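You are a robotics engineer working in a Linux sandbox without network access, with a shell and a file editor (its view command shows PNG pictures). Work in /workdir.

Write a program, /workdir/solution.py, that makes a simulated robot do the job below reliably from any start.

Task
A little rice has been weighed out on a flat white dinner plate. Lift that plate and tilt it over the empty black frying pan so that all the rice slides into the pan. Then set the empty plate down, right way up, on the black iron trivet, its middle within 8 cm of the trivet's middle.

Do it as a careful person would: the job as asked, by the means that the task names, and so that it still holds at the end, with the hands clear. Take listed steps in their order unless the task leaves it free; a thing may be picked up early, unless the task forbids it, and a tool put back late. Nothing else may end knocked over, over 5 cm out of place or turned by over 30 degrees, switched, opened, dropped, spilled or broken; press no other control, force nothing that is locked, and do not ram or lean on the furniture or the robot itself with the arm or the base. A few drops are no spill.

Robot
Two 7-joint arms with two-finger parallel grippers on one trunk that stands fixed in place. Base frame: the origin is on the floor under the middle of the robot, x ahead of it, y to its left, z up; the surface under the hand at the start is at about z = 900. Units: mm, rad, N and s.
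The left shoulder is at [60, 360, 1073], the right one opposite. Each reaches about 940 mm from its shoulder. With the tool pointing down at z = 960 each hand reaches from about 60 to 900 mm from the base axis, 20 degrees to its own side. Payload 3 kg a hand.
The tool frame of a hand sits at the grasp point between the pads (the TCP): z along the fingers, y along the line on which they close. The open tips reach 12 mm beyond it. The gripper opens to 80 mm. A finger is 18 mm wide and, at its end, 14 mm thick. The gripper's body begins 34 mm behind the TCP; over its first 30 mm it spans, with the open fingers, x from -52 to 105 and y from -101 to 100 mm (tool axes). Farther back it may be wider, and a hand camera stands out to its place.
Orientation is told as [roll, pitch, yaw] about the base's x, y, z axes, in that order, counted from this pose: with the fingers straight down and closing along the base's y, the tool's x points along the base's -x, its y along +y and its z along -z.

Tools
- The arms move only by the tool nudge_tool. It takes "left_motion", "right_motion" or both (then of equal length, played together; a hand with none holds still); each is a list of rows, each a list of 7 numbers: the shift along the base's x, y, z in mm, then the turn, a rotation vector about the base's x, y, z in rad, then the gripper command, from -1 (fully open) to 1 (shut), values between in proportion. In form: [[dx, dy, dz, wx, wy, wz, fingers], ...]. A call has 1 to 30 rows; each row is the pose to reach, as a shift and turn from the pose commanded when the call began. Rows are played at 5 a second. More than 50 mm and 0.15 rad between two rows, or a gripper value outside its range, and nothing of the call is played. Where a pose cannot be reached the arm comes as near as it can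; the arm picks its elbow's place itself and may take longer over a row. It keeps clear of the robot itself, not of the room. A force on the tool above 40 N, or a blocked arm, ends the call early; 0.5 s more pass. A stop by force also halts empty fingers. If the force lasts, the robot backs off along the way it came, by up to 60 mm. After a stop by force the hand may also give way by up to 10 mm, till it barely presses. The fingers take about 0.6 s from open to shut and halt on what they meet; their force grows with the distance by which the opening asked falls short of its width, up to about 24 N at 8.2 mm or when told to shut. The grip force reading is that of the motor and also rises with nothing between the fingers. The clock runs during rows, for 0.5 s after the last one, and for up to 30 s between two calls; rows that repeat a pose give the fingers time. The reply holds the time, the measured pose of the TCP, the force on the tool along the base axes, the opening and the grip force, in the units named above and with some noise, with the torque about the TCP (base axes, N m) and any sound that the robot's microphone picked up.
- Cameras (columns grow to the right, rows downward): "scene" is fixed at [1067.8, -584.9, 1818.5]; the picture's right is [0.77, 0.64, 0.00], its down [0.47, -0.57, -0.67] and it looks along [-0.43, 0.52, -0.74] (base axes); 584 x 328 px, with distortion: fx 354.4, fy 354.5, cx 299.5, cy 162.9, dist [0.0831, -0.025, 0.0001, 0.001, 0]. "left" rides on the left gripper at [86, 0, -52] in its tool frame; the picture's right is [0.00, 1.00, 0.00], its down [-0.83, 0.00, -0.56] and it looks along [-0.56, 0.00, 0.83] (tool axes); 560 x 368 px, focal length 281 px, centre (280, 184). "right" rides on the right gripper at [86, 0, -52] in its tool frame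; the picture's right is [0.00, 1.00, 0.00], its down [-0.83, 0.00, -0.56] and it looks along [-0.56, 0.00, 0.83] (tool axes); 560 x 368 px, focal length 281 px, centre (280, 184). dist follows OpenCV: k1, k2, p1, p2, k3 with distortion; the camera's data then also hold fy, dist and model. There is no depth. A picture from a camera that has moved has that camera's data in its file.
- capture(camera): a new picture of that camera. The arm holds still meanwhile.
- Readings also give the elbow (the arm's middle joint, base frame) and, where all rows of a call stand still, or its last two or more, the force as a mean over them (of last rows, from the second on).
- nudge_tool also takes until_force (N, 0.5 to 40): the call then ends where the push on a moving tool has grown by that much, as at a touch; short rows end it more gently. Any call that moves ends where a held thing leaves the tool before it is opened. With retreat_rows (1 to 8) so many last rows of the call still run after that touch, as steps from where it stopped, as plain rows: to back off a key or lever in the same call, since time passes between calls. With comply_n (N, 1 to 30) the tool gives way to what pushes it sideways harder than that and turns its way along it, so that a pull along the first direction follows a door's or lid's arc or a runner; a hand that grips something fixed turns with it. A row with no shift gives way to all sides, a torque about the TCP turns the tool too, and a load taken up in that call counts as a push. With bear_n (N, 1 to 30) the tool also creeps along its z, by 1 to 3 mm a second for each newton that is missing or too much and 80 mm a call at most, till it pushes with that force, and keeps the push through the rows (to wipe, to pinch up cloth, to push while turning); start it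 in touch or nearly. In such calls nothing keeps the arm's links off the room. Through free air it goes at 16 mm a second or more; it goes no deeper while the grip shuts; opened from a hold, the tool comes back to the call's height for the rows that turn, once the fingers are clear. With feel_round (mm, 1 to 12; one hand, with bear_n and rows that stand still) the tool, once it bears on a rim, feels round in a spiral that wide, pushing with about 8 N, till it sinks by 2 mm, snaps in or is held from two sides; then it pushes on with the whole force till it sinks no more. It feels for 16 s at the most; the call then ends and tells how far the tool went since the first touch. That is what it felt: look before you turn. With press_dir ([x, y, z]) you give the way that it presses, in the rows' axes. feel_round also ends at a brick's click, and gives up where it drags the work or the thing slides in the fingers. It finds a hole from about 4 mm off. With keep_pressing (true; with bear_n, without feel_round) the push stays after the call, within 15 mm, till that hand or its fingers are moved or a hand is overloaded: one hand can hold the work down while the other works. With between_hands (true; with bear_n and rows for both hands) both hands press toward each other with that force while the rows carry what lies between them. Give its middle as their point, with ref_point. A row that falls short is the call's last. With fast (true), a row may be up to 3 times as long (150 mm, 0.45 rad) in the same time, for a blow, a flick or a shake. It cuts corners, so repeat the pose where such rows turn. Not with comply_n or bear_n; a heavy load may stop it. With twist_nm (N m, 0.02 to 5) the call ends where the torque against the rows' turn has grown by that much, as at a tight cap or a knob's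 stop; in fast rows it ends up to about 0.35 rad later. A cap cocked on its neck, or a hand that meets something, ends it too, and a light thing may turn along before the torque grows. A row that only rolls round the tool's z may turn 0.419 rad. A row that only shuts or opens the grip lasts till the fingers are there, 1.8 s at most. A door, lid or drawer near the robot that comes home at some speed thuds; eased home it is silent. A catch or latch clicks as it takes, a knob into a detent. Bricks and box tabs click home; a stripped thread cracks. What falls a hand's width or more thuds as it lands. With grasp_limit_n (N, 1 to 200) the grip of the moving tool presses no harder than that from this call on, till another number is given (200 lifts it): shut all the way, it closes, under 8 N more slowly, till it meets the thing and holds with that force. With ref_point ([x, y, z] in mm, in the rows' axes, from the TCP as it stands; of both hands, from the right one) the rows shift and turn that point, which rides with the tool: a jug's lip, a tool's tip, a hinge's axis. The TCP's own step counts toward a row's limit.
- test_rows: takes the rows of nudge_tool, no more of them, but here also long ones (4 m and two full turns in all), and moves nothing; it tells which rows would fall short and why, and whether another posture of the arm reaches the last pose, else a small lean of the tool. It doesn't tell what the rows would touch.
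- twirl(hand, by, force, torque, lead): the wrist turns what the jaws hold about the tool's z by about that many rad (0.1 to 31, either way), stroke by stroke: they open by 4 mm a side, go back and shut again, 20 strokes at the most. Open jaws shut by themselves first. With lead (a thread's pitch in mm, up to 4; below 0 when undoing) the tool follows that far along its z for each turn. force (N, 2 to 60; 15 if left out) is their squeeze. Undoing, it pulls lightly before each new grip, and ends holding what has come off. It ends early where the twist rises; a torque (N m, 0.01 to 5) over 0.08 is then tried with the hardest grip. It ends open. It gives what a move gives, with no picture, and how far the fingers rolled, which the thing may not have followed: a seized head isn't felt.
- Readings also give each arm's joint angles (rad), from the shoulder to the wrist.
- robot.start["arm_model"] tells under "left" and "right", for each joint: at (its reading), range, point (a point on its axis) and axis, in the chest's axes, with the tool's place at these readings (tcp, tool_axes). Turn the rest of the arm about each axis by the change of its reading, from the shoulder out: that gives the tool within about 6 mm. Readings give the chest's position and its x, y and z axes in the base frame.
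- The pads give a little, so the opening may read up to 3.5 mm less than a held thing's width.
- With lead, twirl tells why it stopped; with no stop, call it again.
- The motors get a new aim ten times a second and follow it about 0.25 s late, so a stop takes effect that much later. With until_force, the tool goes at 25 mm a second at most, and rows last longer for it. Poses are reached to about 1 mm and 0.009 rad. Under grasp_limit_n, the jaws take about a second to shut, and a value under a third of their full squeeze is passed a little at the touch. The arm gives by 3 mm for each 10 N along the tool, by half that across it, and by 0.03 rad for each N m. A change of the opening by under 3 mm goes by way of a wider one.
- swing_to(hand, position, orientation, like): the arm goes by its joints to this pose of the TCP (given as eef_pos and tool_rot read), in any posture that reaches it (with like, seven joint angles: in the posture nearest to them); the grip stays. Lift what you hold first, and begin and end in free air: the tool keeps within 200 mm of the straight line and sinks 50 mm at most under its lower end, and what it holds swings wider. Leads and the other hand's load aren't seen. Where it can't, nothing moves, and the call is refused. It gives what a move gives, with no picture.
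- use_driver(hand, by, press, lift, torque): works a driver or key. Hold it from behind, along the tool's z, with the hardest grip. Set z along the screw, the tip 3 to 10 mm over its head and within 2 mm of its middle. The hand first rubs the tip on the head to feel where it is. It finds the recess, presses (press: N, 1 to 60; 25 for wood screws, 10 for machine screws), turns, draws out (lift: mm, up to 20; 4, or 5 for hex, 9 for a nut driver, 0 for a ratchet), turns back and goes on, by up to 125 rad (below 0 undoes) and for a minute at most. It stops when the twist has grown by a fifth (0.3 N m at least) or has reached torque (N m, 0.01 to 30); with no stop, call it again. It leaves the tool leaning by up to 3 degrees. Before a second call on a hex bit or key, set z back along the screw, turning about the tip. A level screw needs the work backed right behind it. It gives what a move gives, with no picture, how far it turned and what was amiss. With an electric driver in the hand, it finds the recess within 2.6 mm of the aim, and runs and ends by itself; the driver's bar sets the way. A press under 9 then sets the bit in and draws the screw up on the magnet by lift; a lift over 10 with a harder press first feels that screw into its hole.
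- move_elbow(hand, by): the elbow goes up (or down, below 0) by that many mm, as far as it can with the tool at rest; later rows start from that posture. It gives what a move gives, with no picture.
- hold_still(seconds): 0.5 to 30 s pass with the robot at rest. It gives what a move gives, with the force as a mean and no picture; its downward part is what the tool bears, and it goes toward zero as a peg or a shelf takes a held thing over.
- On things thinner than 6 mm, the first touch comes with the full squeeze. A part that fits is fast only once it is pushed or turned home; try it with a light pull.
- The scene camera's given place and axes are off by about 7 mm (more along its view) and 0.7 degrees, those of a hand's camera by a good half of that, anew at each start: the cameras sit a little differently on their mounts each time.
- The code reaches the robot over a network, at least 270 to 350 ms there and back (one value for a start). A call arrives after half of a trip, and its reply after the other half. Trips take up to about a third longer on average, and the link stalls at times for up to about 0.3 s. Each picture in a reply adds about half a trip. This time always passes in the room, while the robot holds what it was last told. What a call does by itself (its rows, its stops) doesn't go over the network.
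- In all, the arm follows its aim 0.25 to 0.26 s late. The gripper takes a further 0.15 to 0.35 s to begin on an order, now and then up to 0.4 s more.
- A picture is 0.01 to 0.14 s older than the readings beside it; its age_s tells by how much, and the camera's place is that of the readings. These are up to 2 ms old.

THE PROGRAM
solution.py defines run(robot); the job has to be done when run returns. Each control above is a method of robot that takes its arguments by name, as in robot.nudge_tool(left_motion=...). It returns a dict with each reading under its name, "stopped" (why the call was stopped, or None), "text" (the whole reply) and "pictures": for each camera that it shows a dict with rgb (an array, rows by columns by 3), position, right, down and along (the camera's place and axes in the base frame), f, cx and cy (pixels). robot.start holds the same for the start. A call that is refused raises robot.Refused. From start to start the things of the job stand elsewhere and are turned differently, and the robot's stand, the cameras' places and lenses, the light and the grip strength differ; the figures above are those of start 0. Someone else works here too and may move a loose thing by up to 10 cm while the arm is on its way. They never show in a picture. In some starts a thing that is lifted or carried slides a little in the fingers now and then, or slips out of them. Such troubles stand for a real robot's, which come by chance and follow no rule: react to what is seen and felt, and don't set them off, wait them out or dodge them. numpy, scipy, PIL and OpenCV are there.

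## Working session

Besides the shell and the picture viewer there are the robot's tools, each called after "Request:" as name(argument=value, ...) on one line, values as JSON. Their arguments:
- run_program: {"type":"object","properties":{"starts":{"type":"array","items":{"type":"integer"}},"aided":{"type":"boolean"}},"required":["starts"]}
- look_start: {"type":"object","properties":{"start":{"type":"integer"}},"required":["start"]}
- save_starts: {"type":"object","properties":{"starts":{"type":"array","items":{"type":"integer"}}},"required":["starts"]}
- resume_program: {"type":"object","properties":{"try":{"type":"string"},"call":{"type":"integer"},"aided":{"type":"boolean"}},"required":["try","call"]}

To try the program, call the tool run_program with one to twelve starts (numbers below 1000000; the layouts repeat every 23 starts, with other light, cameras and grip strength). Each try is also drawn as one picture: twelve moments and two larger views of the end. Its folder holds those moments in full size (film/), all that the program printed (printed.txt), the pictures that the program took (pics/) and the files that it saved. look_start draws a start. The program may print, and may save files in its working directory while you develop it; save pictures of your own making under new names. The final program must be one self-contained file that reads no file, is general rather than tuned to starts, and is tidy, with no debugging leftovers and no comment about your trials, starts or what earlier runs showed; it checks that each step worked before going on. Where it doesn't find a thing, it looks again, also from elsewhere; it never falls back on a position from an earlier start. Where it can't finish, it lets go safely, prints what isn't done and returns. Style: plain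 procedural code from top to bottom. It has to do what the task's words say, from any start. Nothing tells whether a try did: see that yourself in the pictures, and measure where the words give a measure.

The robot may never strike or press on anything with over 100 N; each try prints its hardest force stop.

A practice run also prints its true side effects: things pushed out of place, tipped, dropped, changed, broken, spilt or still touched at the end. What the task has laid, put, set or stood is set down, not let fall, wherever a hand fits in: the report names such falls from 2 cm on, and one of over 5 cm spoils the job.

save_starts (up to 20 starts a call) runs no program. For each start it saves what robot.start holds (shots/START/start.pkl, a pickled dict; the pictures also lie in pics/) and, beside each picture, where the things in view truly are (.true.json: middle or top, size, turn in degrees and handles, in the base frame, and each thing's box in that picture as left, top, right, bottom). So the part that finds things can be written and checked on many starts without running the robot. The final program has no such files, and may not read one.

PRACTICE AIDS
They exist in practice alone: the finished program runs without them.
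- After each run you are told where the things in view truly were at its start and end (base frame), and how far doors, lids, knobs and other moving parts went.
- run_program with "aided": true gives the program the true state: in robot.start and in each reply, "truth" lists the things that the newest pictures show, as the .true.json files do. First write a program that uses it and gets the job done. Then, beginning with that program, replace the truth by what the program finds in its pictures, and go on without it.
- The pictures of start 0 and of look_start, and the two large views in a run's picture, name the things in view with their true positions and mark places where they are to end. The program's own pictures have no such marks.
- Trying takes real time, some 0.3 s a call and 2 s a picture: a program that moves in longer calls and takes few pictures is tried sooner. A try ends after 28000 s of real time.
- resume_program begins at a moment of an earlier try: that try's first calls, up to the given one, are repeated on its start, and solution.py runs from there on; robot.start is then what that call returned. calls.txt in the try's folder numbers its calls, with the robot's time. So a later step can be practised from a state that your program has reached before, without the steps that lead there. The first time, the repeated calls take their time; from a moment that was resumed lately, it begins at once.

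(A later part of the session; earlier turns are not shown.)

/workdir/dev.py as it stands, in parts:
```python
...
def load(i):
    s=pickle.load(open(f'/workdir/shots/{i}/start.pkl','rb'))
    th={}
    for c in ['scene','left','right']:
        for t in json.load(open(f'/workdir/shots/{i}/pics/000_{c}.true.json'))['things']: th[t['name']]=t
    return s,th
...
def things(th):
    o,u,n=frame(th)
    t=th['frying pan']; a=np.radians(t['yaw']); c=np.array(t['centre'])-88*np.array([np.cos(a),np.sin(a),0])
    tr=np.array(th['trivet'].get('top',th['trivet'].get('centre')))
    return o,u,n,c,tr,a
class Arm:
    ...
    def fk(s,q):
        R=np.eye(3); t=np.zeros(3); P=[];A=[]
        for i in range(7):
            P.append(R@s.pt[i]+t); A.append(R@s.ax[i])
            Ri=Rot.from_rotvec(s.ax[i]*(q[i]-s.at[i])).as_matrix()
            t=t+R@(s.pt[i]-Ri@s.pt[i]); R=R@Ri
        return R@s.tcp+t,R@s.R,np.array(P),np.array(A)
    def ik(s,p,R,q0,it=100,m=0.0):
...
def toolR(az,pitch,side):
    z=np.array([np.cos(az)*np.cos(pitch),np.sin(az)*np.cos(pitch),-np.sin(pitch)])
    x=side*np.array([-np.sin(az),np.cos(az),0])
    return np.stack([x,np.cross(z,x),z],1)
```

```bash
cd /workdir && ls && cat dev.py && cat lib0.py && cat e5.py && cat e6.py
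```

```text
dev.py
e1.py
e2.py
e3.py
e4.py
e5.py
e6.py
k1.py
lib0.py
m0.png
m1.png
m2.png
m3.png
mont.py
o1.py
p1.py
pics
runs
shots
show.py
show2.py
solution.py
start0
import json,pickle,numpy as np,cv2
from scipy.spatial.transform import Rotation as Rot
from PIL import Image
def load(i):
    s=pickle.load(open(f'/workdir/shots/{i}/start.pkl','rb'))
    th={}
    for c in ['scene','left','right']:
        for t in json.load(open(f'/workdir/shots/{i}/pics/000_{c}.true.json'))['things']: th[t['name']]=t
    return s,th
def loadpic(path):
    p=json.load(open(path[:-4]+'.json'))
    for k in ['position','right','down','along']: p[k]=np.array(p[k])
    p['rgb']=np.array(Image.open(path).convert('RGB'))
    return p
def project(p,P):
    d=np.asarray(P,float)-p['position']
    z=d@p['along']; x=d@p['right']/z; y=d@p['down']/z
    if 'dist' in p and p['dist'] is not None:
        k1,k2,p1,p2,k3=p['dist']; r2=x*x+y*y; g=1+k1*r2+k2*r2**2+k3*r2**3
        x,y=x*g+2*p1*x*y+p2*(r2+2*x*x), y*g+p1*(r2+2*y*y)+2*p2*x*y
    return np.stack([p['cx']+p['f']*x,p['cy']+p.get('fy',p['f'])*y],-1)
def frame(th):
    t=th['dinner plate']; a=np.radians(t['yaw']+90)
    n=np.array([np.cos(a),np.sin(a),0]); u=np.array([-n[1],n[0],0])
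    return np.array(t['centre'][:2]+[0.]),u,n
def ortho(p,o,u,n,z,ur=(-600,500),nr=(-250,450),res=1.0):
    U,N=np.meshgrid(np.arange(ur[1],ur[0],-res),np.arange(nr[1],nr[0],-res))
    P=o+U[...,None]*u+N[...,None]*n+np.array([0,0,z])
    q=project(p,P).astype(np.float32)
    return cv2.remap(p['rgb'],q[...,0],q[...,1],cv2.INTER_CUBIC)
def things(th):
    o,u,n=frame(th)
    t=th['frying pan']; a=np.radians(t['yaw']); c=np.array(t['centre'])-88*np.array([np.cos(a),np.sin(a),0])
    tr=np.array(th['trivet'].get('top',th['trivet'].get('centre')))
    return o,u,n,c,tr,a
class Arm:
    def __init__(s,start,hand):
        m=start['arm_model'][hand]; s.at=np.array(m['at']); s.rng=np.array(m['range'])
        C=np.array(start['chest axes']).T; c=np.array(start['chest position'])
        s.pt=np.array(m['point'])@C.T+c; s.ax=np.array(m['axis'])@C.T; s.ax/=np.linalg.norm(s.ax,axis=1)[:,None]
        s.tcp=C@m['tcp']+c; s.R=C@np.array(m['tool_axes']).T
    def fk(s,q):
        R=np.eye(3); t=np.zeros(3); P=[];A=[]
        for i in range(7):
            P.append(R@s.pt[i]+t); A.append(R@s.ax[i])
            Ri=Rot.from_rotvec(s.ax[i]*(q[i]-s.at[i])).as_matrix()
            t=t+R@(s.pt[i]-Ri@s.pt[i]); R=R@Ri
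        return R@s.tcp+t,R@s.R,np.array(P),np.array(A)
    def ik(s,p,R,q0,it=100,m=0.0):
        q=np.array(q0,float)
        for k in range(it):
            x,Rx,P,A=s.fk(q)
            e=np.r_[(p-x)/300,Rot.from_matrix(R@Rx.T).as_rotvec()]
            if np.abs(e).max()<1e-4: break
            J=np.vstack([np.cross(A,x-P).T/300,A.T])
            free=np.ones(7)
            for _ in range(3):
                Jf=J*free
                dq=Jf.T@np.linalg.solve(Jf@Jf.T+1e-3*np.eye(6),e)
                bad=((q+dq<s.rng[:,0]+m)|(q+dq>s.rng[:,1]-m))&(free>0)&((q<=s.rng[:,0]+m+1e-6)|(q>=s.rng[:,1]-m-1e-6))
                if not bad.any(): break
                free[bad]=0
            dq*=min(1,0.3/max(1e-9,np.abs(dq).max()))
            q=np.clip(q+dq,s.rng[:,0]+m,s.rng[:,1]-m)
        return q,np.linalg.norm(e[:3])*300,np.linalg.norm(e[3:])
def toolR(az,pitch,side):
    z=np.array([np.cos(az)*np.cos(pitch),np.sin(az)*np.cos(pitch),-np.sin(pitch)])
    x=side*np.array([-np.sin(az),np.cos(az),0])
    return np.stack([x,np.cross(z,x),z],1)
import numpy as np
from scipy.spatial.transform import Rotation as Rot
np.set_printoptions(precision=2,suppress=True,linewidth=200)
R0=np.diag([-1.,1,-1])
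Z=np.array([0,0,1.])
S={}
def pose(r,h): return np.array(r[h+'_eef_pos']),Rot.from_euler('xyz',r[h+'_tool_rot']).as_matrix()@R0
def rpy(R): return Rot.from_matrix(R@R0).as_euler('xyz').tolist()
def toolR(az,pitch,side=-1):
    z=np.array([np.cos(az)*np.cos(pitch),np.sin(az)*np.cos(pitch),-np.sin(pitch)])
    x=side*np.array([-np.sin(az),np.cos(az),0])
    return np.stack([x,np.cross(z,x),z],1)
def init(robot):
    for h in('left','right'): S[h]=pose(robot.start,h); S[h+'g']=-1.
def rep(tag,r,h='left'):
    p,R=pose(r,h)
    print(tag,'t',r['clock'],'p',p,'pitch',round(np.degrees(-np.arcsin(R[2,2])),1),'F',r[h+'_ft_force'],'T',r[h+'_ft_torque'],'w',r[h+'_grip_width'],r[h+'_gripper_force'],'q',np.array(r[h+'_joint angles']),'stop',r['stopped'],list(r.get('pictures',{})))
    extra=[l for l in r['text'].split('\n') if not l.startswith(('left_','right_','chest','clock')) and 'allow a turn' not in l]
    if extra: print('      ',extra)
def swing(robot,h,p,R,like=None):
    kw={} if like is None else {'like':list(like)}
    r=robot.swing_to(hand=h,position=list(map(float,p)),orientation=rpy(R),**kw); S[h]=(np.array(p,float),R); rep('swing',r,h); return r
def path(p0,R0_,way,step,turn):
    out=[]
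    for p,R in way:
        w=Rot.from_matrix(R@R0_.T).as_rotvec()
        n=int(max(1,np.ceil(np.linalg.norm(p-p0)/step),np.ceil(np.linalg.norm(w)/turn)))
        for k in range(1,n+1): out.append((p0+(p-p0)*k/n,Rot.from_rotvec(w*k/n).as_matrix()@R0_))
        p0,R0_=p,R
    return out
def rows(h,ps,g):
    p0,Rc=S[h]
    return [[*map(float,p-p0),*map(float,Rot.from_matrix(R@Rc.T).as_rotvec()),float(g)] for p,R in ps]
def go(robot,h,way,g=None,step=30,turn=0.1,tag='go',hold=0,**kw):
    if g is not None: S[h+'g']=g
    ps=path(*S[h],way,step,turn); ps+=[ps[-1]]*hold
    for k in range(0,len(ps),30):
        r=robot.nudge_tool(**{h+'_motion':rows(h,ps[k:k+30],S[h+'g'])},**kw)
        S[h]=ps[k:k+30][-1]
        if r['stopped']: S[h]=pose(r,h); break
    rep(tag,r,h)
    return r
def truth(r):
    th={t['name']:t for t in r['truth']}
    return th
def G(w): return 1-w/40
def plate(r):
    for t in r['truth']:
        if t['name']=='dinner plate': print('    plate',t['centre'],t['tilt'],t['yaw'],t['foot_top_z'])
def camR(along,down):
    # tool axes that give the hand camera this view
    a=np.array(along,float); a/=np.linalg.norm(a); d=np.array(down,float); d-=a*(d@a); d/=np.linalg.norm(d); r=np.cross(d,a)
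    C=np.array([[0,1,0],[-.8272,0,-.562],[-.562,0,.8272]]).T
    return Rot.from_matrix(np.stack([r,d,a],1)@C.T).as_matrix()
def camT(pos,target,down):
    R=camR(np.array(target)-pos,down); return np.array(pos)-R@[86,0,-52],R
def yawR(a): return Rot.from_rotvec(a*Z).as_matrix()@R0
def hv(a): return np.array([np.cos(a),np.sin(a),0])
def lip(az,tilt,r=112): 
    # far lip relative to TCP
    L=r+133
    return hv(az)*(L*np.cos(tilt)+6*np.sin(tilt))+Z*(-L*np.sin(tilt)+6*np.cos(tilt))
def rep(tag,r,h='left'):
    p,R=pose(r,h); pit=np.degrees(np.arctan2(-R[2,2],-R[2,1]))
    s=f"{tag} t{r['clock']} p{p.round(0)} pit {pit:.1f} Fz {r[h+'_ft_force'][2]} T {np.array(r[h+'_ft_torque'])@R} w {r[h+'_grip_width']} f {r[h+'_gripper_force']} q{np.array(r[h+'_joint angles'])}"
    for t in r.get('truth',[]):
        if t['name']=='dinner plate' and h=='left':
            d=(np.array(t['centre'])-p)@R
            s+=f" | tilt {t['tilt']} dist {np.linalg.norm(d):.1f} droop {np.degrees(np.arctan2(d[1],d[2]))+8:.1f} side {d[0]:.0f}"
    print(s)
    extra=[l for l in r['text'].split('\n') if not l.startswith(('left_','right_','chest','clock')) and 'allow a turn' not in l]
    if extra: print('      ',extra)
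def tipTCP(A,R,w):
    return A-R[:,1]*w/2-11.5*R[:,2]
rr=np.arange(70,133.1,.5)
TOP=np.interp(rr,[70,77,88,92,97,133],[922,922,930.5,934,936,943])
BOT=np.interp(rr,[70,80,85,90,95,100,110,120,133],[918,918,923,928,930.8,932.5,934.7,936.8,939.5])
def seat(pitch,edge):
    a=np.array([np.cos(pitch),-np.sin(pitch)]); b=np.array([np.sin(pitch),np.cos(pitch)])
    E=np.array([-133,941.3]); t=E-edge*a
    up=np.c_[-rr,TOP]-t; lo=np.c_[-rr,BOT]-t
    hi=(up@b)[(up@a>-5.5)&(up@a<11.5)].max(); low=(lo@b)[(lo@a>-5.5)&(lo@a<11.5)].min()
    return t+b*(hi+low)/2,hi-low
def where(r,name):
    return [t for t in r['truth'] if t['name']==name and 'centre' in t][0]
def run(robot):
    init(robot)
    th=truth(robot.start); t=th['dinner plate']; o=np.array(t['centre'][:2]+[0.]); az=np.radians(t['yaw']+90); n=hv(az); u=np.cross(Z,n)
    t=th['frying pan']; pan=np.array(t['centre'][:2]+[0.])-88*hv(np.radians(t['yaw'])); ap=np.radians(-95)
    swing(robot,'right',pan+270*hv(np.radians(-70))+1290*Z,yawR(np.radians(110)))
    R=toolR(az,0.21)
    swing(robot,'left',o-200*n+1080*Z,R,like=[0.08,0.18,0.07,2.51,2.38,1.,-1.27])
    g=o-116*n+942.8*Z
    go(robot,'left',[(g-50*R[:,2],R)],g=G(16))
    go(robot,'left',[(g,R)],step=5,until_force=4,hold=2)
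    go(robot,'left',[(g,R)],g=1,hold=2)
    d=-42*n+18*u; o=o+d
    go(robot,'left',[(g+d,R)],step=6,hold=2)
    go(robot,'left',[(g+d-2*Z,R)],g=G(26),hold=2)
    R=toolR(az,np.radians(-22))
    go(robot,'left',[(tipTCP(o-104*n+928*Z,R,26),R)],step=6,turn=.06,hold=1)
    go(robot,'left',[(tipTCP(o-94*n+925*Z,R,26),R)],step=3,until_force=3,hold=2)
    robot.capture(camera='left')
    g=S['left'][0]
    go(robot,'left',[(g,R)],g=1,hold=4,tag='shut')
    robot.capture(camera='left');robot.capture(camera='right')
    for k in (10,20,40):
        go(robot,'left',[(g+k*Z,R)],step=4,hold=3)
    R=toolR(az,np.radians(-15))
    go(robot,'left',[(g+160*Z,R)],step=10,turn=.02,hold=3)
    rep('hold',robot.hold_still(seconds=5))
    L=pan-20*hv(ap)
    go(robot,'left',[(L+1070*Z-lip(ap,.15,104),toolR(ap,np.radians(-15)))],step=10,turn=.03,hold=2)
    robot.capture(camera='right')
    for p,t,h in [(-5,20,1020),(5,30,980),(15,40,960),(25,50,950),(35,55,945),(45,57,945),(55,59,945),(65,61,945),(72,64,945),(79,68,945),(86,74,945)]:
        t=np.radians(t)
        go(robot,'left',[(L+h*Z-lip(ap,t,104),toolR(ap,np.radians(p)))],step=10,turn=.025,hold=4)
        robot.capture(camera='right')
    for p,t,h in [(70,58,960),(55,45,980),(40,38,1000),(25,30,1020),(10,22,1040),(0,15,1060),(-10,5,1080)]:
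        t=np.radians(t)
        go(robot,'left',[(L+h*Z-lip(ap,t,104),toolR(ap,np.radians(p)))],step=15,turn=.04,hold=3)
    robot.capture(camera='right')
    rep('hold',robot.hold_still(seconds=5))
    go(robot,'left',[(o-110*n+1100*Z,toolR(az,np.radians(-10)))],step=10,turn=.03,hold=2)
    rep('hold',robot.hold_still(seconds=5))
    robot.capture(camera='right')
def run(robot):
    init(robot)
    th=truth(robot.start); t=th['dinner plate']; o=np.array(t['centre'][:2]+[0.]); az=np.radians(t['yaw']+90); n=hv(az); u=np.cross(Z,n)
    R=toolR(az,0.21)
    r=swing(robot,'left',o-200*n+1080*Z,R,like=[0.08,0.18,0.07,2.51,2.38,1.,-1.27])
    r=robot.capture(camera='left')
    o=np.array(where(r,'dinner plate')['centre'][:2]+[0.]); o0=o.copy()
    g=o-116*n+942.8*Z
    go(robot,'left',[(g-50*R[:,2],R)],g=G(16))
    go(robot,'left',[(g,R)],step=5,until_force=4,hold=2)
    go(robot,'left',[(g,R)],g=1,hold=2)
    d=-46*n+21*u; home=o+d
    go(robot,'left',[(g+d,R)],step=6,hold=2)
    r=go(robot,'left',[(g+d-2*Z,R)],g=G(20),hold=2)
    for pitch in (12,3,-6):
        print('=== pitch',pitch)
        o=np.array(where(r,'dinner plate')['centre'][:2]+[0.]); print('off',(o-o0)@u,(o-o0)@n,where(r,'kitchen scale')['centre'])
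        R=toolR(az,np.radians(pitch)); t,w=seat(np.radians(pitch),-32); g=o+t[0]*n+t[1]*Z; print(t,w)
        go(robot,'left',[(g-10*R[:,2]+2*Z,R)],g=G(w+9),step=6,turn=.06,hold=1)
        go(robot,'left',[(g,R)],step=3,until_force=3,hold=1)
        go(robot,'left',[(g,R)],g=1,hold=3,tag='shut')
        if pitch==3: robot.capture(camera='left')
        R1=toolR(az,np.radians(pitch/2-6)); R2=toolR(az,np.radians(-8))
        go(robot,'left',[(g+40*Z,R1)],step=6,turn=.03,hold=1)
        go(robot,'left',[(g+90*Z,R2)],step=10,turn=.03,hold=1)
        for k in (-80,0,-80,0):
            r=go(robot,'left',[(g+90*Z+k*u,R2)],step=12,hold=1)
        c=np.array(where(r,'dinner plate')['centre'][:2]+[0.]); g=g+home-c
        go(robot,'left',[(g+40*Z,R1),(g+5*Z,R)],step=8,turn=.03,hold=1)
        r=go(robot,'left',[(g,R)],g=G(22),hold=3)
```

View /workdir/start0/pics/000_scene.png

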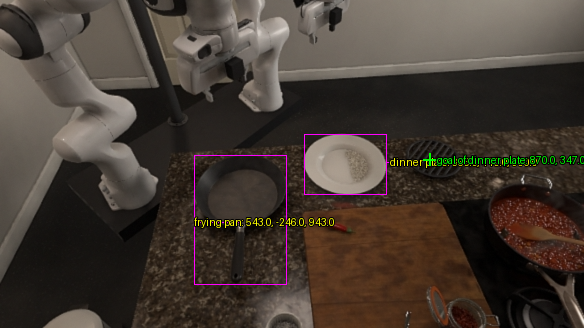

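View /workdir/start0/pics/000_left.png

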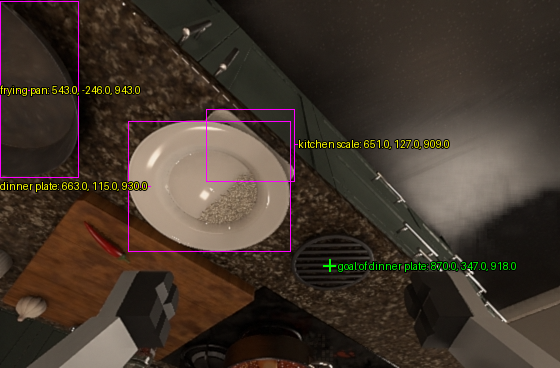

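View /workdir/start0/pics/000_right.png

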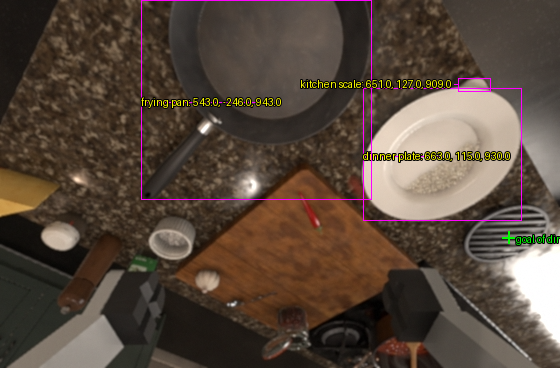

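```bash
cd /workdir && cat > k2.py <<'E'
from dev import *
np.set_printoptions(precision=2,suppress=True,linewidth=200)
s,th=load(0); A=Arm(s,'left'); print(A.rng.T); print(A.pt); print(A.ax); print(A.tcp)
for i in range(23):
    s,th=load(i); o,u,n,c,tr,a=things(th); sh=np.array([60,360,0])
    d=(c-sh)[:2]; e=(tr-sh)[:2]; sc=th.get('kitchen scale')
    print(i,'plate',o[:2],'pan u,n',round((c-o)@u),round((c-o)@n),'d',round(np.linalg.norm(d)),'az',round(np.degrees(np.arctan2(d[1],d[0]))),'handle',round((np.degrees(a-np.arctan2(n[1],n[0]))+180)%360-180),'triv',round((tr-o)@u),round((tr-o)@n),'d',round(np.linalg.norm(e)),'az',round(np.degrees(np.arctan2(e[1],e[0]))),'scale',(round((np.array(sc['centre'])-o)@u),round((np.array(sc['centre'])-o)@n),sc['yaw']) if sc else None)
E
python k2.py; ls runs runs/008*/ | head -60
```

```text
[[-2.86 -1.73 -2.86  0.1  -2.86 -0.58 -3.65]
 [ 2.86  1.73  2.86  3.04  2.86  3.12  2.08]]
[[  60.03  359.81 1073.  ]
 [  60.03  359.81 1073.  ]
 [ -68.98  375.09 1361.1 ]
 [   3.73  355.1  1394.7 ]
 [ 373.45  258.17 1485.2 ]
 [ 373.45  258.17 1485.2 ]
 [ 458.75  236.79 1378.2 ]]
[[ 0.    0.   -1.  ]
 [ 0.12  0.99  0.  ]
 [ 0.41 -0.05 -0.91]
 [ 0.24  0.97  0.06]
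 [-0.97  0.24 -0.02]
 [ 0.24  0.97  0.  ]
 [-0.   -0.    1.  ]]
[ 458.75  236.79 1278.2 ]
0 plate [663. 115.] pan u,n -340 82 d 688 az -52 handle 0 triv 310 -18 d 810 az -1 scale (0, -17, -135.0)
1 plate [699.  79.] pan u,n -340 55 d 711 az -52 handle 5 triv 312 -18 d 848 az -3 scale (0, -18, -135.0)
2 plate [663. 115.] pan u,n -412 71 d 689 az -58 handle -18 triv 285 5 d 809 az -3 scale (0, -17, -135.0)
3 plate [663. 115.] pan u,n -320 74 d 677 az -51 handle -91 triv 362 -27 d 841 az 2 scale (0, -17, -135.0)
4 plate [663. 115.] pan u,n -384 144 d 755 az -55 handle 179 triv 324 18 d 845 az -2 scale (0, -17, -135.0)
5 plate [588. 150.] pan u,n -468 63 d 900 az -49 handle -6 triv 276 -56 d 477 az 8 scale None
6 plate [663. 115.] pan u,n -340 82 d 688 az -52 handle 0 triv 365 27 d 880 az 0 scale None
7 plate [699.  79.] pan u,n -460 122 d 800 az -60 handle -172 triv 304 -25 d 837 az -3 scale (0, -18, -135.0)
8 plate [699. 150.] pan u,n -409 63 d 671 az -54 handle 13 triv 360 -23 d 879 az 4 scale (0, -18, -135.0)
9 plate [663. 115.] pan u,n -340 82 d 688 az -52 handle 0 triv 346 -4 d 845 az 0 scale None
10 plate [734. 115.] pan u,n -340 82 d 733 az -48 handle 0 triv 279 -18 d 860 az -2 scale None
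11 plate [663. 115.] pan u,n -355 -13 d 595 az -55 handle -21 triv 298 12 d 823 az -3 scale (0, -17, -135.0)
12 plate [663.  44.] pan u,n -327 27 d 688 az -55 handle -85 triv 329 -25 d 821 az -5 scale (1, -18, -135.0)
13 plate [663. 115.] pan u,n -414 49 d 668 az -59 handle -17 triv 276 -1 d 799 az -4 scale (0, -17, -135.0)
14 plate [663. 115.] pan u,n -388 56 d 669 az -57 handle 12 triv 312 19 d 838 az -3 scale (0, -17, -135.0)
15 plate [663. 115.] pan u,n -334 -13 d 592 az -53 handle -82 triv 314 13 d 835 az -2 scale (0, -17, -135.0)
16 plate [734. 115.] pan u,n -340 82 d 733 az -48 handle 0 triv 322 16 d 913 az -2 scale None
17 plate [699.  79.] pan u,n -340 81 d 737 az -52 handle 0 triv 298 21 d 868 az -6 scale (0, -18, -135.0)
18 plate [699.  79.] pan u,n -339 15 d 671 az -52 handle -94 triv 286 13 d 855 az -6 scale (0, -18, -135.0)
19 plate [663. 115.] pan u,n -340 82 d 688 az -52 handle 0 triv 315 -40 d 798 az 0 scale (0, -17, -135.0)
20 plate [699.  79.] pan u,n -430 89 d 760 az -58 handle 2 triv 275 -39 d 808 az -4 scale (0, -18, -135.0)
21 plate [734. 115.] pan u,n -412 36 d 694 az -54 handle 14 triv 347 6 d 924 az 0 scale (-1, -18, -135.0)
22 plate [734. 115.] pan u,n -347 42 d 693 az -49 handle -12 triv 322 -9 d 895 az -1 scale (-1, -18, -135.0)
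runs:
003_start0
004_start0
005_start0
006_start0
007_start0
008_start1
008_start2
008_start3
008_start4

runs/008_start1/:
calls.txt
film
film.png
pics
printed.txt
solution.py

runs/008_start2/:
calls.txt
film
film.png
pics
printed.txt
solution.py

runs/008_start3/:
calls.txt
film
film.png
pics
printed.txt
solution.py

runs/008_start4/:
calls.txt
film
film.png
pics
printed.txt
solution.py
```

```bash
cd /workdir && cat > k3.py <<'E'
from dev import *
import sys
np.set_printoptions(precision=2,suppress=True,linewidth=200)
Z=np.array([0,0,1.]); rad=np.radians
def hv(a): return np.array([np.cos(a),np.sin(a),0])
def lip(az,t,L=237): return hv(az)*(L*np.cos(t)+6*np.sin(t))+Z*(-L*np.sin(t)+6*np.cos(t))
def follow(A,q,way):
    worst=0; jump=0; marg=9
    for (p0,a0,t0),(p1,a1,t1) in zip(way,way[1:]):
        n=int(max(1,np.linalg.norm(p1-p0)/25,abs(a1-a0)/.06,abs(t1-t0)/.06))
        for k in range(1,n+1):
            f=k/n
            q1,e,er=A.ik(p0+(p1-p0)*f,toolR(a0+(a1-a0)*f,t0+(t1-t0)*f,-1),q,it=30,m=0.03)
            worst=max(worst,e,er*300); jump=max(jump,np.abs(q1-q).max()); q=q1
            marg=min(marg,(q-A.rng[:,0]).min(),(A.rng[:,1]-q).min())
    return q,round(worst,1),round(jump,2),round(marg,2)
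for i in map(int,sys.argv[1:]):
    s,th=load(i); A=Arm(s,'left'); o,u,n,c,tr,a=things(th); az=np.arctan2(n[1],n[0]); c[2]=0; tr[2]=0
    d=c-[60,360,0]; ad=np.arctan2(d[1],d[0])
    for like in ([0.08,0.18,0.07,2.51,2.38,1.,-1.27],[0.24,0,0.44,2.77,-2.37,1.08,-1.83]):
        g=o-148*n+21*u+934*Z
        q,e,er=A.ik(o-200*n+1080*Z,toolR(az,.21,-1),like,m=.05)
        q,*res=follow(A,q,[(o-200*n+1080*Z,az,.21),(g-30*n,az,.21),(o-116*n+943*Z,az,.21),(g,az,.05),(g+176*Z,az,-.08)])
        print(i,'grasp',round(e),q,res)
        if res[0]>3: continue
        for off in (-55,-40,-25,-10,10,25,40):
          for back in (20,70):
            ap=ad+rad(off); L=c-back*hv(ad)
            way=[(g+176*Z,az,-.08)]+[(L+h*Z-lip(ap,rad(t)),ap,rad(p)) for p,t,h in [(-5,15,1050),(25,41,970),(55,51,945),(72,63,945),(82,73,945)]]
            q2,*res=follow(A,q,way)
            print('   pour',off,back,q2,res)
        for off in (-30,-15,0,15,30):
            at=az+rad(off); P=tr-105*hv(at)
            q2,*res=follow(A,q,[(g+176*Z,az,-.08),(P+1090*Z,at,-.08),(P+934*Z,at,.15),(P+940*Z-60*hv(at),at,.15)])
            print('   triv',off,q2,res)
E
python k3.py 5 7 21
```

```text
5 grasp 0 [-0.59 -1.7   1.59  2.69  2.83  0.13  0.39] [np.float64(31.3), np.float64(0.15), np.float64(0.03)]
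5 grasp 0 [ 0.24 -0.65  0.47  2.92 -2.27  0.87 -1.94] [np.float64(0.0), np.float64(0.17), np.float64(0.06)]
   pour -55 20 [-2.43 -1.36 -0.1   0.31 -2.83  1.99  0.58] [np.float64(70.3), np.float64(0.75), np.float64(0.03)]
   pour -55 70 [-2.43 -1.31 -0.12  0.26 -2.83  2.01  0.57] [np.float64(60.7), np.float64(1.09), np.float64(0.03)]
   pour -40 20 [-2.44 -1.53 -0.12  0.64 -2.83  2.11  0.89] [np.float64(131.8), np.float64(1.08), np.float64(0.03)]
   pour -40 70 [-2.44 -1.37 -0.22  0.4  -2.78  2.05  0.88] [np.float64(148.5), np.float64(0.91), np.float64(0.03)]
   pour -25 20 [-2.14 -0.57  2.83  1.25 -2.83 -0.55 -2.22] [np.float64(390.9), np.float64(2.1), np.float64(0.03)]
   pour -25 70 [-2.13 -0.47  2.83  1.39 -2.83 -0.55 -2.25] [np.float64(407.4), np.float64(1.9), np.float64(0.03)]
   pour -10 20 [-2.12 -0.56  2.83  1.26 -2.83 -0.55 -1.96] [np.float64(296.1), np.float64(1.9), np.float64(0.03)]
   pour -10 70 [-2.11 -0.46  2.83  1.4  -2.83 -0.55 -1.98] [np.float64(350.4), np.float64(1.58), np.float64(0.03)]
   pour 10 20 [-0.04  1.51  2.06  1.11 -1.73  1.91 -3.62] [np.float64(230.9), np.float64(0.59), np.float64(0.03)]
   pour 10 70 [-0.15  1.36  1.82  1.24 -1.39  1.81 -3.62] [np.float64(202.1), np.float64(0.69), np.float64(0.03)]
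   pour 25 20 [ 0.19  1.18  1.62  0.94 -1.35  1.69 -3.62] [np.float64(111.0), np.float64(0.43), np.float64(0.03)]
   pour 25 70 [ 0.12  1.2   1.71  1.06 -1.36  1.77 -3.62] [np.float64(88.0), np.float64(0.33), np.float64(0.03)]
   pour 40 20 [ 0.51  1.25  1.82  0.64 -1.71  1.81 -3.62] [np.float64(46.1), np.float64(0.41), np.float64(0.03)]
   pour 40 70 [ 0.47  1.25  1.89  0.73 -1.72  1.92 -3.62] [np.float64(17.9), np.float64(0.68), np.float64(0.03)]
   triv -30 [-2.25 -1.7   2.05  3.   -2.83  2.64 -0.13] [np.float64(62.5), np.float64(1.3), np.float64(0.03)]
   triv -15 [-1.88 -1.7   2.41  3.01 -2.35  2.1   0.  ] [np.float64(65.8), np.float64(1.05), np.float64(0.03)]
   triv 0 [-0.26 -1.7   2.83  3.01 -2.6   0.17  0.7 ] [np.float64(50.5), np.float64(0.6), np.float64(0.03)]
   triv 15 [-0.55 -1.58  2.26  3.01 -2.83  0.19  0.36] [np.float64(10.1), np.float64(0.41), np.float64(0.03)]
   triv 30 [-0.69 -1.35  1.6   3.01 -1.87  0.08 -1.27] [np.float64(0.0), np.float64(0.58), np.float64(0.03)]
7 grasp 0 [ 0.04 -0.1   0.07  2.5   2.36  1.09 -1.06] [np.float64(0.0), np.float64(0.14), np.float64(0.44)]
   pour -55 20 [0.92 0.65 0.02 0.9  0.11 1.53 0.5 ] [np.float64(0.0), np.float64(0.22), np.float64(0.55)]
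   pour -55 70 [0.79 0.4  0.18 1.3  0.05 1.38 0.51] [np.float64(0.0), np.float64(0.13), np.float64(0.55)]
   pour -40 20 [ 0.8   0.53  0.23  1.11 -0.02  1.41  0.82] [np.float64(0.0), np.float64(0.22), np.float64(0.54)]
   pour -40 70 [ 0.59  0.33  0.44  1.43 -0.04  1.3   0.84] [np.float64(0.0), np.float64(0.16), np.float64(0.52)]
   pour -25 20 [ 0.66  0.47  0.45  1.24 -0.15  1.34  1.17] [np.float64(0.0), np.float64(0.23), np.float64(0.48)]
   pour -25 70 [ 0.38  0.31  0.71  1.52 -0.15  1.26  1.18] [np.float64(0.0), np.float64(0.19), np.float64(0.4)]
   pour -10 20 [ 0.61  0.45  0.56  1.3  -0.23  1.32  1.49] [np.float64(0.0), np.float64(0.31), np.float64(0.12)]
   pour -10 70 [ 0.37  0.28  0.76  1.57 -0.19  1.23  1.49] [np.float64(0.0), np.float64(0.27), np.float64(0.13)]
   pour 10 20 [ 2.83 -0.29 -1.55  1.86  2.53 -0.55 -0.9 ] [np.float64(386.8), np.float64(1.64), np.float64(0.03)]
   pour 10 70 [ 2.83 -0.17 -1.67  1.89  2.83 -0.55 -1.14] [np.float64(402.7), np.float64(1.9), np.float64(0.03)]
   pour 25 20 [ 2.83 -0.16 -1.64  1.82  2.83 -0.55 -0.89] [np.float64(423.8), np.float64(1.91), np.float64(0.03)]
   pour 25 70 [ 2.83 -1.7  -1.72  2.61  2.83  1.8  -3.5 ] [np.float64(453.5), np.float64(1.42), np.float64(0.03)]
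   pour 40 20 [ 2.83 -0.16 -1.64  1.79  2.83 -0.55 -0.66] [np.float64(428.9), np.float64(2.14), np.float64(0.03)]
   pour 40 70 [ 2.83 -1.7  -1.79  2.51  2.83  1.59 -2.87] [np.float64(448.4), np.float64(1.28), np.float64(0.03)]
   triv -30 [-0.33  1.41 -0.26  0.5   1.64  1.71 -0.35] [np.float64(3.2), np.float64(0.35), np.float64(0.28)]
   triv -15 [-0.22  0.88 -0.22  1.41  1.69  1.46 -0.69] [np.float64(0.0), np.float64(0.14), np.float64(0.58)]
   triv 0 [-0.16  0.65 -0.17  1.8   1.92  1.21 -0.87] [np.float64(0.0), np.float64(0.09), np.float64(0.55)]
   triv 15 [-0.1   0.5  -0.1   2.02  2.27  1.01 -1.07] [np.float64(0.0), np.float64(0.1), np.float64(0.51)]
   triv 30 [-0.03  0.42 -0.03  2.13  2.73  0.87 -1.33] [np.float64(0.0), np.float64(0.12), np.float64(0.1)]
7 grasp 0 [ 1.82 -1.7  -1.54  2.21 -2.83  0.09 -3.54] [np.float64(39.1), np.float64(0.11), np.float64(0.03)]
21 grasp 0 [-0.01 -0.02  0.03  2.4   2.27  1.12 -1.01] [np.float64(0.0), np.float64(0.14), np.float64(0.53)]
   pour -55 20 [0.52 0.2  0.32 1.59 0.06 1.3  0.49] [np.float64(0.0), np.float64(0.11), np.float64(0.64)]
   pour -55 70 [0.33 0.03 0.48 1.8  0.12 1.25 0.44] [np.float64(0.0), np.float64(0.12), np.float64(0.62)]
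   pour -40 20 [0.25 0.14 0.62 1.7  0.02 1.23 0.79] [np.float64(0.0), np.float64(0.14), np.float64(0.54)]
   pour -40 70 [ 0.01 -0.06  0.79  1.89  0.16  1.21  0.69] [np.float64(0.0), np.float64(0.15), np.float64(0.45)]
   pour -25 20 [-0.03  0.1   0.94  1.77 -0.02  1.19  1.1 ] [np.float64(0.0), np.float64(0.2), np.float64(0.27)]
   pour -25 70 [-0.25 -0.19  1.04  1.95  0.26  1.19  0.9 ] [np.float64(0.0), np.float64(0.17), np.float64(0.14)]
   pour -10 20 [ 0.11  0.05  0.82  1.81 -0.01  1.16  1.38] [np.float64(0.0), np.float64(0.24), np.float64(0.11)]
   pour -10 70 [ 2.75 -0.15 -1.71  1.97  2.83 -0.55 -1.48] [np.float64(145.1), np.float64(0.39), np.float64(0.03)]
   pour 10 20 [ 2.05 -1.7  -2.07  3.01  2.83  1.3  -3.43] [np.float64(372.3), np.float64(1.27), np.float64(0.03)]
   pour 10 70 [ 2.02 -1.7  -2.11  3.01  2.83  1.26 -3.42] [np.float64(364.7), np.float64(1.5), np.float64(0.03)]
   pour 25 20 [ 2.23 -1.7  -2.01  2.97  2.83  1.48 -3.16] [np.float64(383.5), np.float64(0.89), np.float64(0.03)]
   pour 25 70 [ 2.37 -1.7  -2.07  3.01  2.83  1.73 -3.1 ] [np.float64(370.5), np.float64(1.21), np.float64(0.03)]
   pour 40 20 [ 2.83 -1.7  -1.74  2.67  2.83  2.13 -3.23] [np.float64(448.8), np.float64(1.43), np.float64(0.03)]
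   pour 40 70 [ 2.42 -1.7  -2.06  3.01  2.83  1.81 -2.88] [np.float64(377.1), np.float64(1.36), np.float64(0.03)]
   triv -30 [-0.04  1.6  -1.37  0.69  2.83  1.95 -0.22] [np.float64(91.6), np.float64(0.56), np.float64(0.03)]
   triv -15 [-0.09  1.63 -1.36  0.55  2.83  1.65 -0.18] [np.float64(15.4), np.float64(0.6), np.float64(0.03)]
   triv 0 [-0.18  0.92 -0.2   1.33  1.88  1.2  -0.66] [np.float64(0.0), np.float64(0.15), np.float64(0.63)]
   triv 15 [-0.11  0.73 -0.13  1.64  2.17  0.95 -0.89] [np.float64(0.0), np.float64(0.13), np.float64(0.6)]
   triv 30 [-0.04  0.63 -0.07  1.77  2.61  0.76 -1.18] [np.float64(0.0), np.float64(0.15), np.float64(0.23)]
21 grasp 0 [ 1.84 -1.68 -1.55  2.07 -2.81 -0.03 -3.56] [np.float64(30.2), np.float64(0.09), np.float64(0.03)]
```

```bash
cd /workdir && cat > k4.py <<'E'
from dev import *
import sys
sys.argv=sys.argv[:1]
exec(open('k3.py').read())
def f(res): return [float(x) for x in res]
s,th=load(5); A=Arm(s,'right'); o,u,n,c,tr,a=things(th); az=np.arctan2(n[1],n[0]); c[2]=0; tr[2]=0
d=c-[60,-360,0]; ad=np.arctan2(d[1],d[0]); print(ad,A.rng.T)
for like in ([-1.,0.3,0.07,2.2,2.,1.,-1.27],[-.5,0.3,-.5,2.2,2.,1.,-1.27]):
    g=o-148*n+21*u+934*Z
    q,e,er=A.ik(o-200*n+1080*Z,toolR(az,.21,-1),like,m=.05); print(q)
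    q,*res=follow(A,q,[(o-200*n+1080*Z,az,.21),(g-30*n,az,.21),(o-116*n+943*Z,az,.21),(g,az,.05),(g+176*Z,az,-.08)])
    print('grasp',round(e),q,f(res))
    for off in (-55,-40,-25):
        ap=ad+rad(off); L=c-20*hv(ad)
        way=[(g+176*Z,az,-.08)]+[(L+h*Z-lip(ap,rad(t)),ap,rad(p)) for p,t,h in [(-5,15,1050),(25,41,970),(55,51,945),(72,63,945),(82,73,945)]]
        q2,*res=follow(A,q,way)
        print('   pour',off,q2,f(res))
    for off in (0,15,20,25,30,45):
        at=az+rad(off); P=tr-105*hv(at)
        q2,*res=follow(A,q,[(g+176*Z,az,-.08),(P+1090*Z,at,-.08),(P+934*Z,at,.15),(P+940*Z-60*hv(at),at,.15)])
        print('   triv',off,q2,f(res),A.fk(q2)[2][[3,4]].round())
E
python k4.py; python - <<'E'
from PIL import Image
ims=[Image.open(f'/workdir/shots/5/pics/000_{c}.png') for c in('scene','left','right')]
W=Image.new('RGB',(1144,736)); W.paste(ims[0],(0,0)); W.paste(ims[1],(584,0)); W.paste(ims[2],(584,368)); W.paste(Image.open('/workdir/shots/28/pics/000_scene.png'),(0,368)); W.save('/workdir/m0.png')
E
```

```text
0.07122299874033877 [[-2.86 -1.73 -2.86  0.1  -2.86 -0.58 -3.65]
 [ 2.86  1.73  2.86  3.04  2.86  3.12  2.08]]
[-0.85 -1.22  1.75  1.74  2.81 -0.53 -3.  ]
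grasp 15 [-1.01 -1.51  1.63  1.54  2.83 -0.55 -2.91] [23.5, 0.09, 0.03]
   pour -55 [-2.14 -0.01  2.41  2.02  2.83 -0.55 -3.36] [157.9, 0.82, 0.03]
   pour -40 [ 0.63 -0.03 -0.37  2.06  2.83 -0.55 -3.62] [148.7, 1.12, 0.03]
   pour -25 [ 1.22 -0.12 -0.89  2.13  2.62 -0.55 -3.62] [147.7, 0.5, 0.03]
   triv 0 [-1.2  -1.55  1.91  0.98  2.83 -0.55 -2.85] [131.0, 0.07, 0.03] [[  19.  -37. 1052.]
 [ 156.  322.  967.]]
   triv 15 [-1.22 -1.58  1.9   0.94  2.83 -0.55 -2.87] [61.9, 0.09, 0.03] [[  24.  -37. 1044.]
 [ 154.  324.  958.]]
   triv 20 [-1.23 -1.59  1.89  0.91  2.83 -0.55 -2.88] [42.1, 0.11, 0.03] [[  28.  -37. 1041.]
 [ 156.  325.  955.]]
   triv 25 [-1.25 -1.61  1.88  0.88  2.83 -0.55 -2.88] [24.8, 0.13, 0.03] [[  35.  -36. 1037.]
 [ 159.  326.  951.]]
   triv 30 [-1.19 -1.57  1.97  1.05  2.54 -0.44 -2.64] [14.4, 0.26, 0.03] [[  14.  -38. 1042.]
 [ 168.  305.  929.]]
   triv 45 [-0.95 -1.7   1.71  1.55  2.83  0.15 -2.74] [18.9, 0.18, 0.03] [[ -55.  -59. 1021.]
 [ 206.  227.  955.]]
[-0.85 -1.22  1.75  1.74  2.81 -0.53 -3.  ]
grasp 15 [-1.01 -1.51  1.63  1.54  2.83 -0.55 -2.91] [23.5, 0.09, 0.03]
   pour -55 [-2.14 -0.01  2.41  2.02  2.83 -0.55 -3.36] [157.9, 0.82, 0.03]
   pour -40 [ 0.63 -0.03 -0.37  2.06  2.83 -0.55 -3.62] [148.7, 1.12, 0.03]
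   pour -25 [ 1.22 -0.12 -0.89  2.13  2.62 -0.55 -3.62] [147.7, 0.5, 0.03]
   triv 0 [-1.2  -1.55  1.91  0.98  2.83 -0.55 -2.85] [131.0, 0.07, 0.03] [[  19.  -37. 1052.]
 [ 156.  322.  967.]]
   triv 15 [-1.22 -1.58  1.9   0.94  2.83 -0.55 -2.87] [61.9, 0.09, 0.03] [[  24.  -37. 1044.]
 [ 154.  324.  958.]]
   triv 20 [-1.23 -1.59  1.89  0.91  2.83 -0.55 -2.88] [42.1, 0.11, 0.03] [[  28.  -37. 1041.]
 [ 156.  325.  955.]]
   triv 25 [-1.25 -1.61  1.88  0.88  2.83 -0.55 -2.88] [24.8, 0.13, 0.03] [[  35.  -36. 1037.]
 [ 159.  326.  951.]]
   triv 30 [-1.19 -1.57  1.97  1.05  2.54 -0.44 -2.64] [14.4, 0.26, 0.03] [[  14.  -38. 1042.]
 [ 168.  305.  929.]]
   triv 45 [-0.95 -1.7   1.71  1.55  2.83  0.15 -2.74] [18.9, 0.18, 0.03] [[ -55.  -59. 1021.]
 [ 206.  227.  955.]]
```

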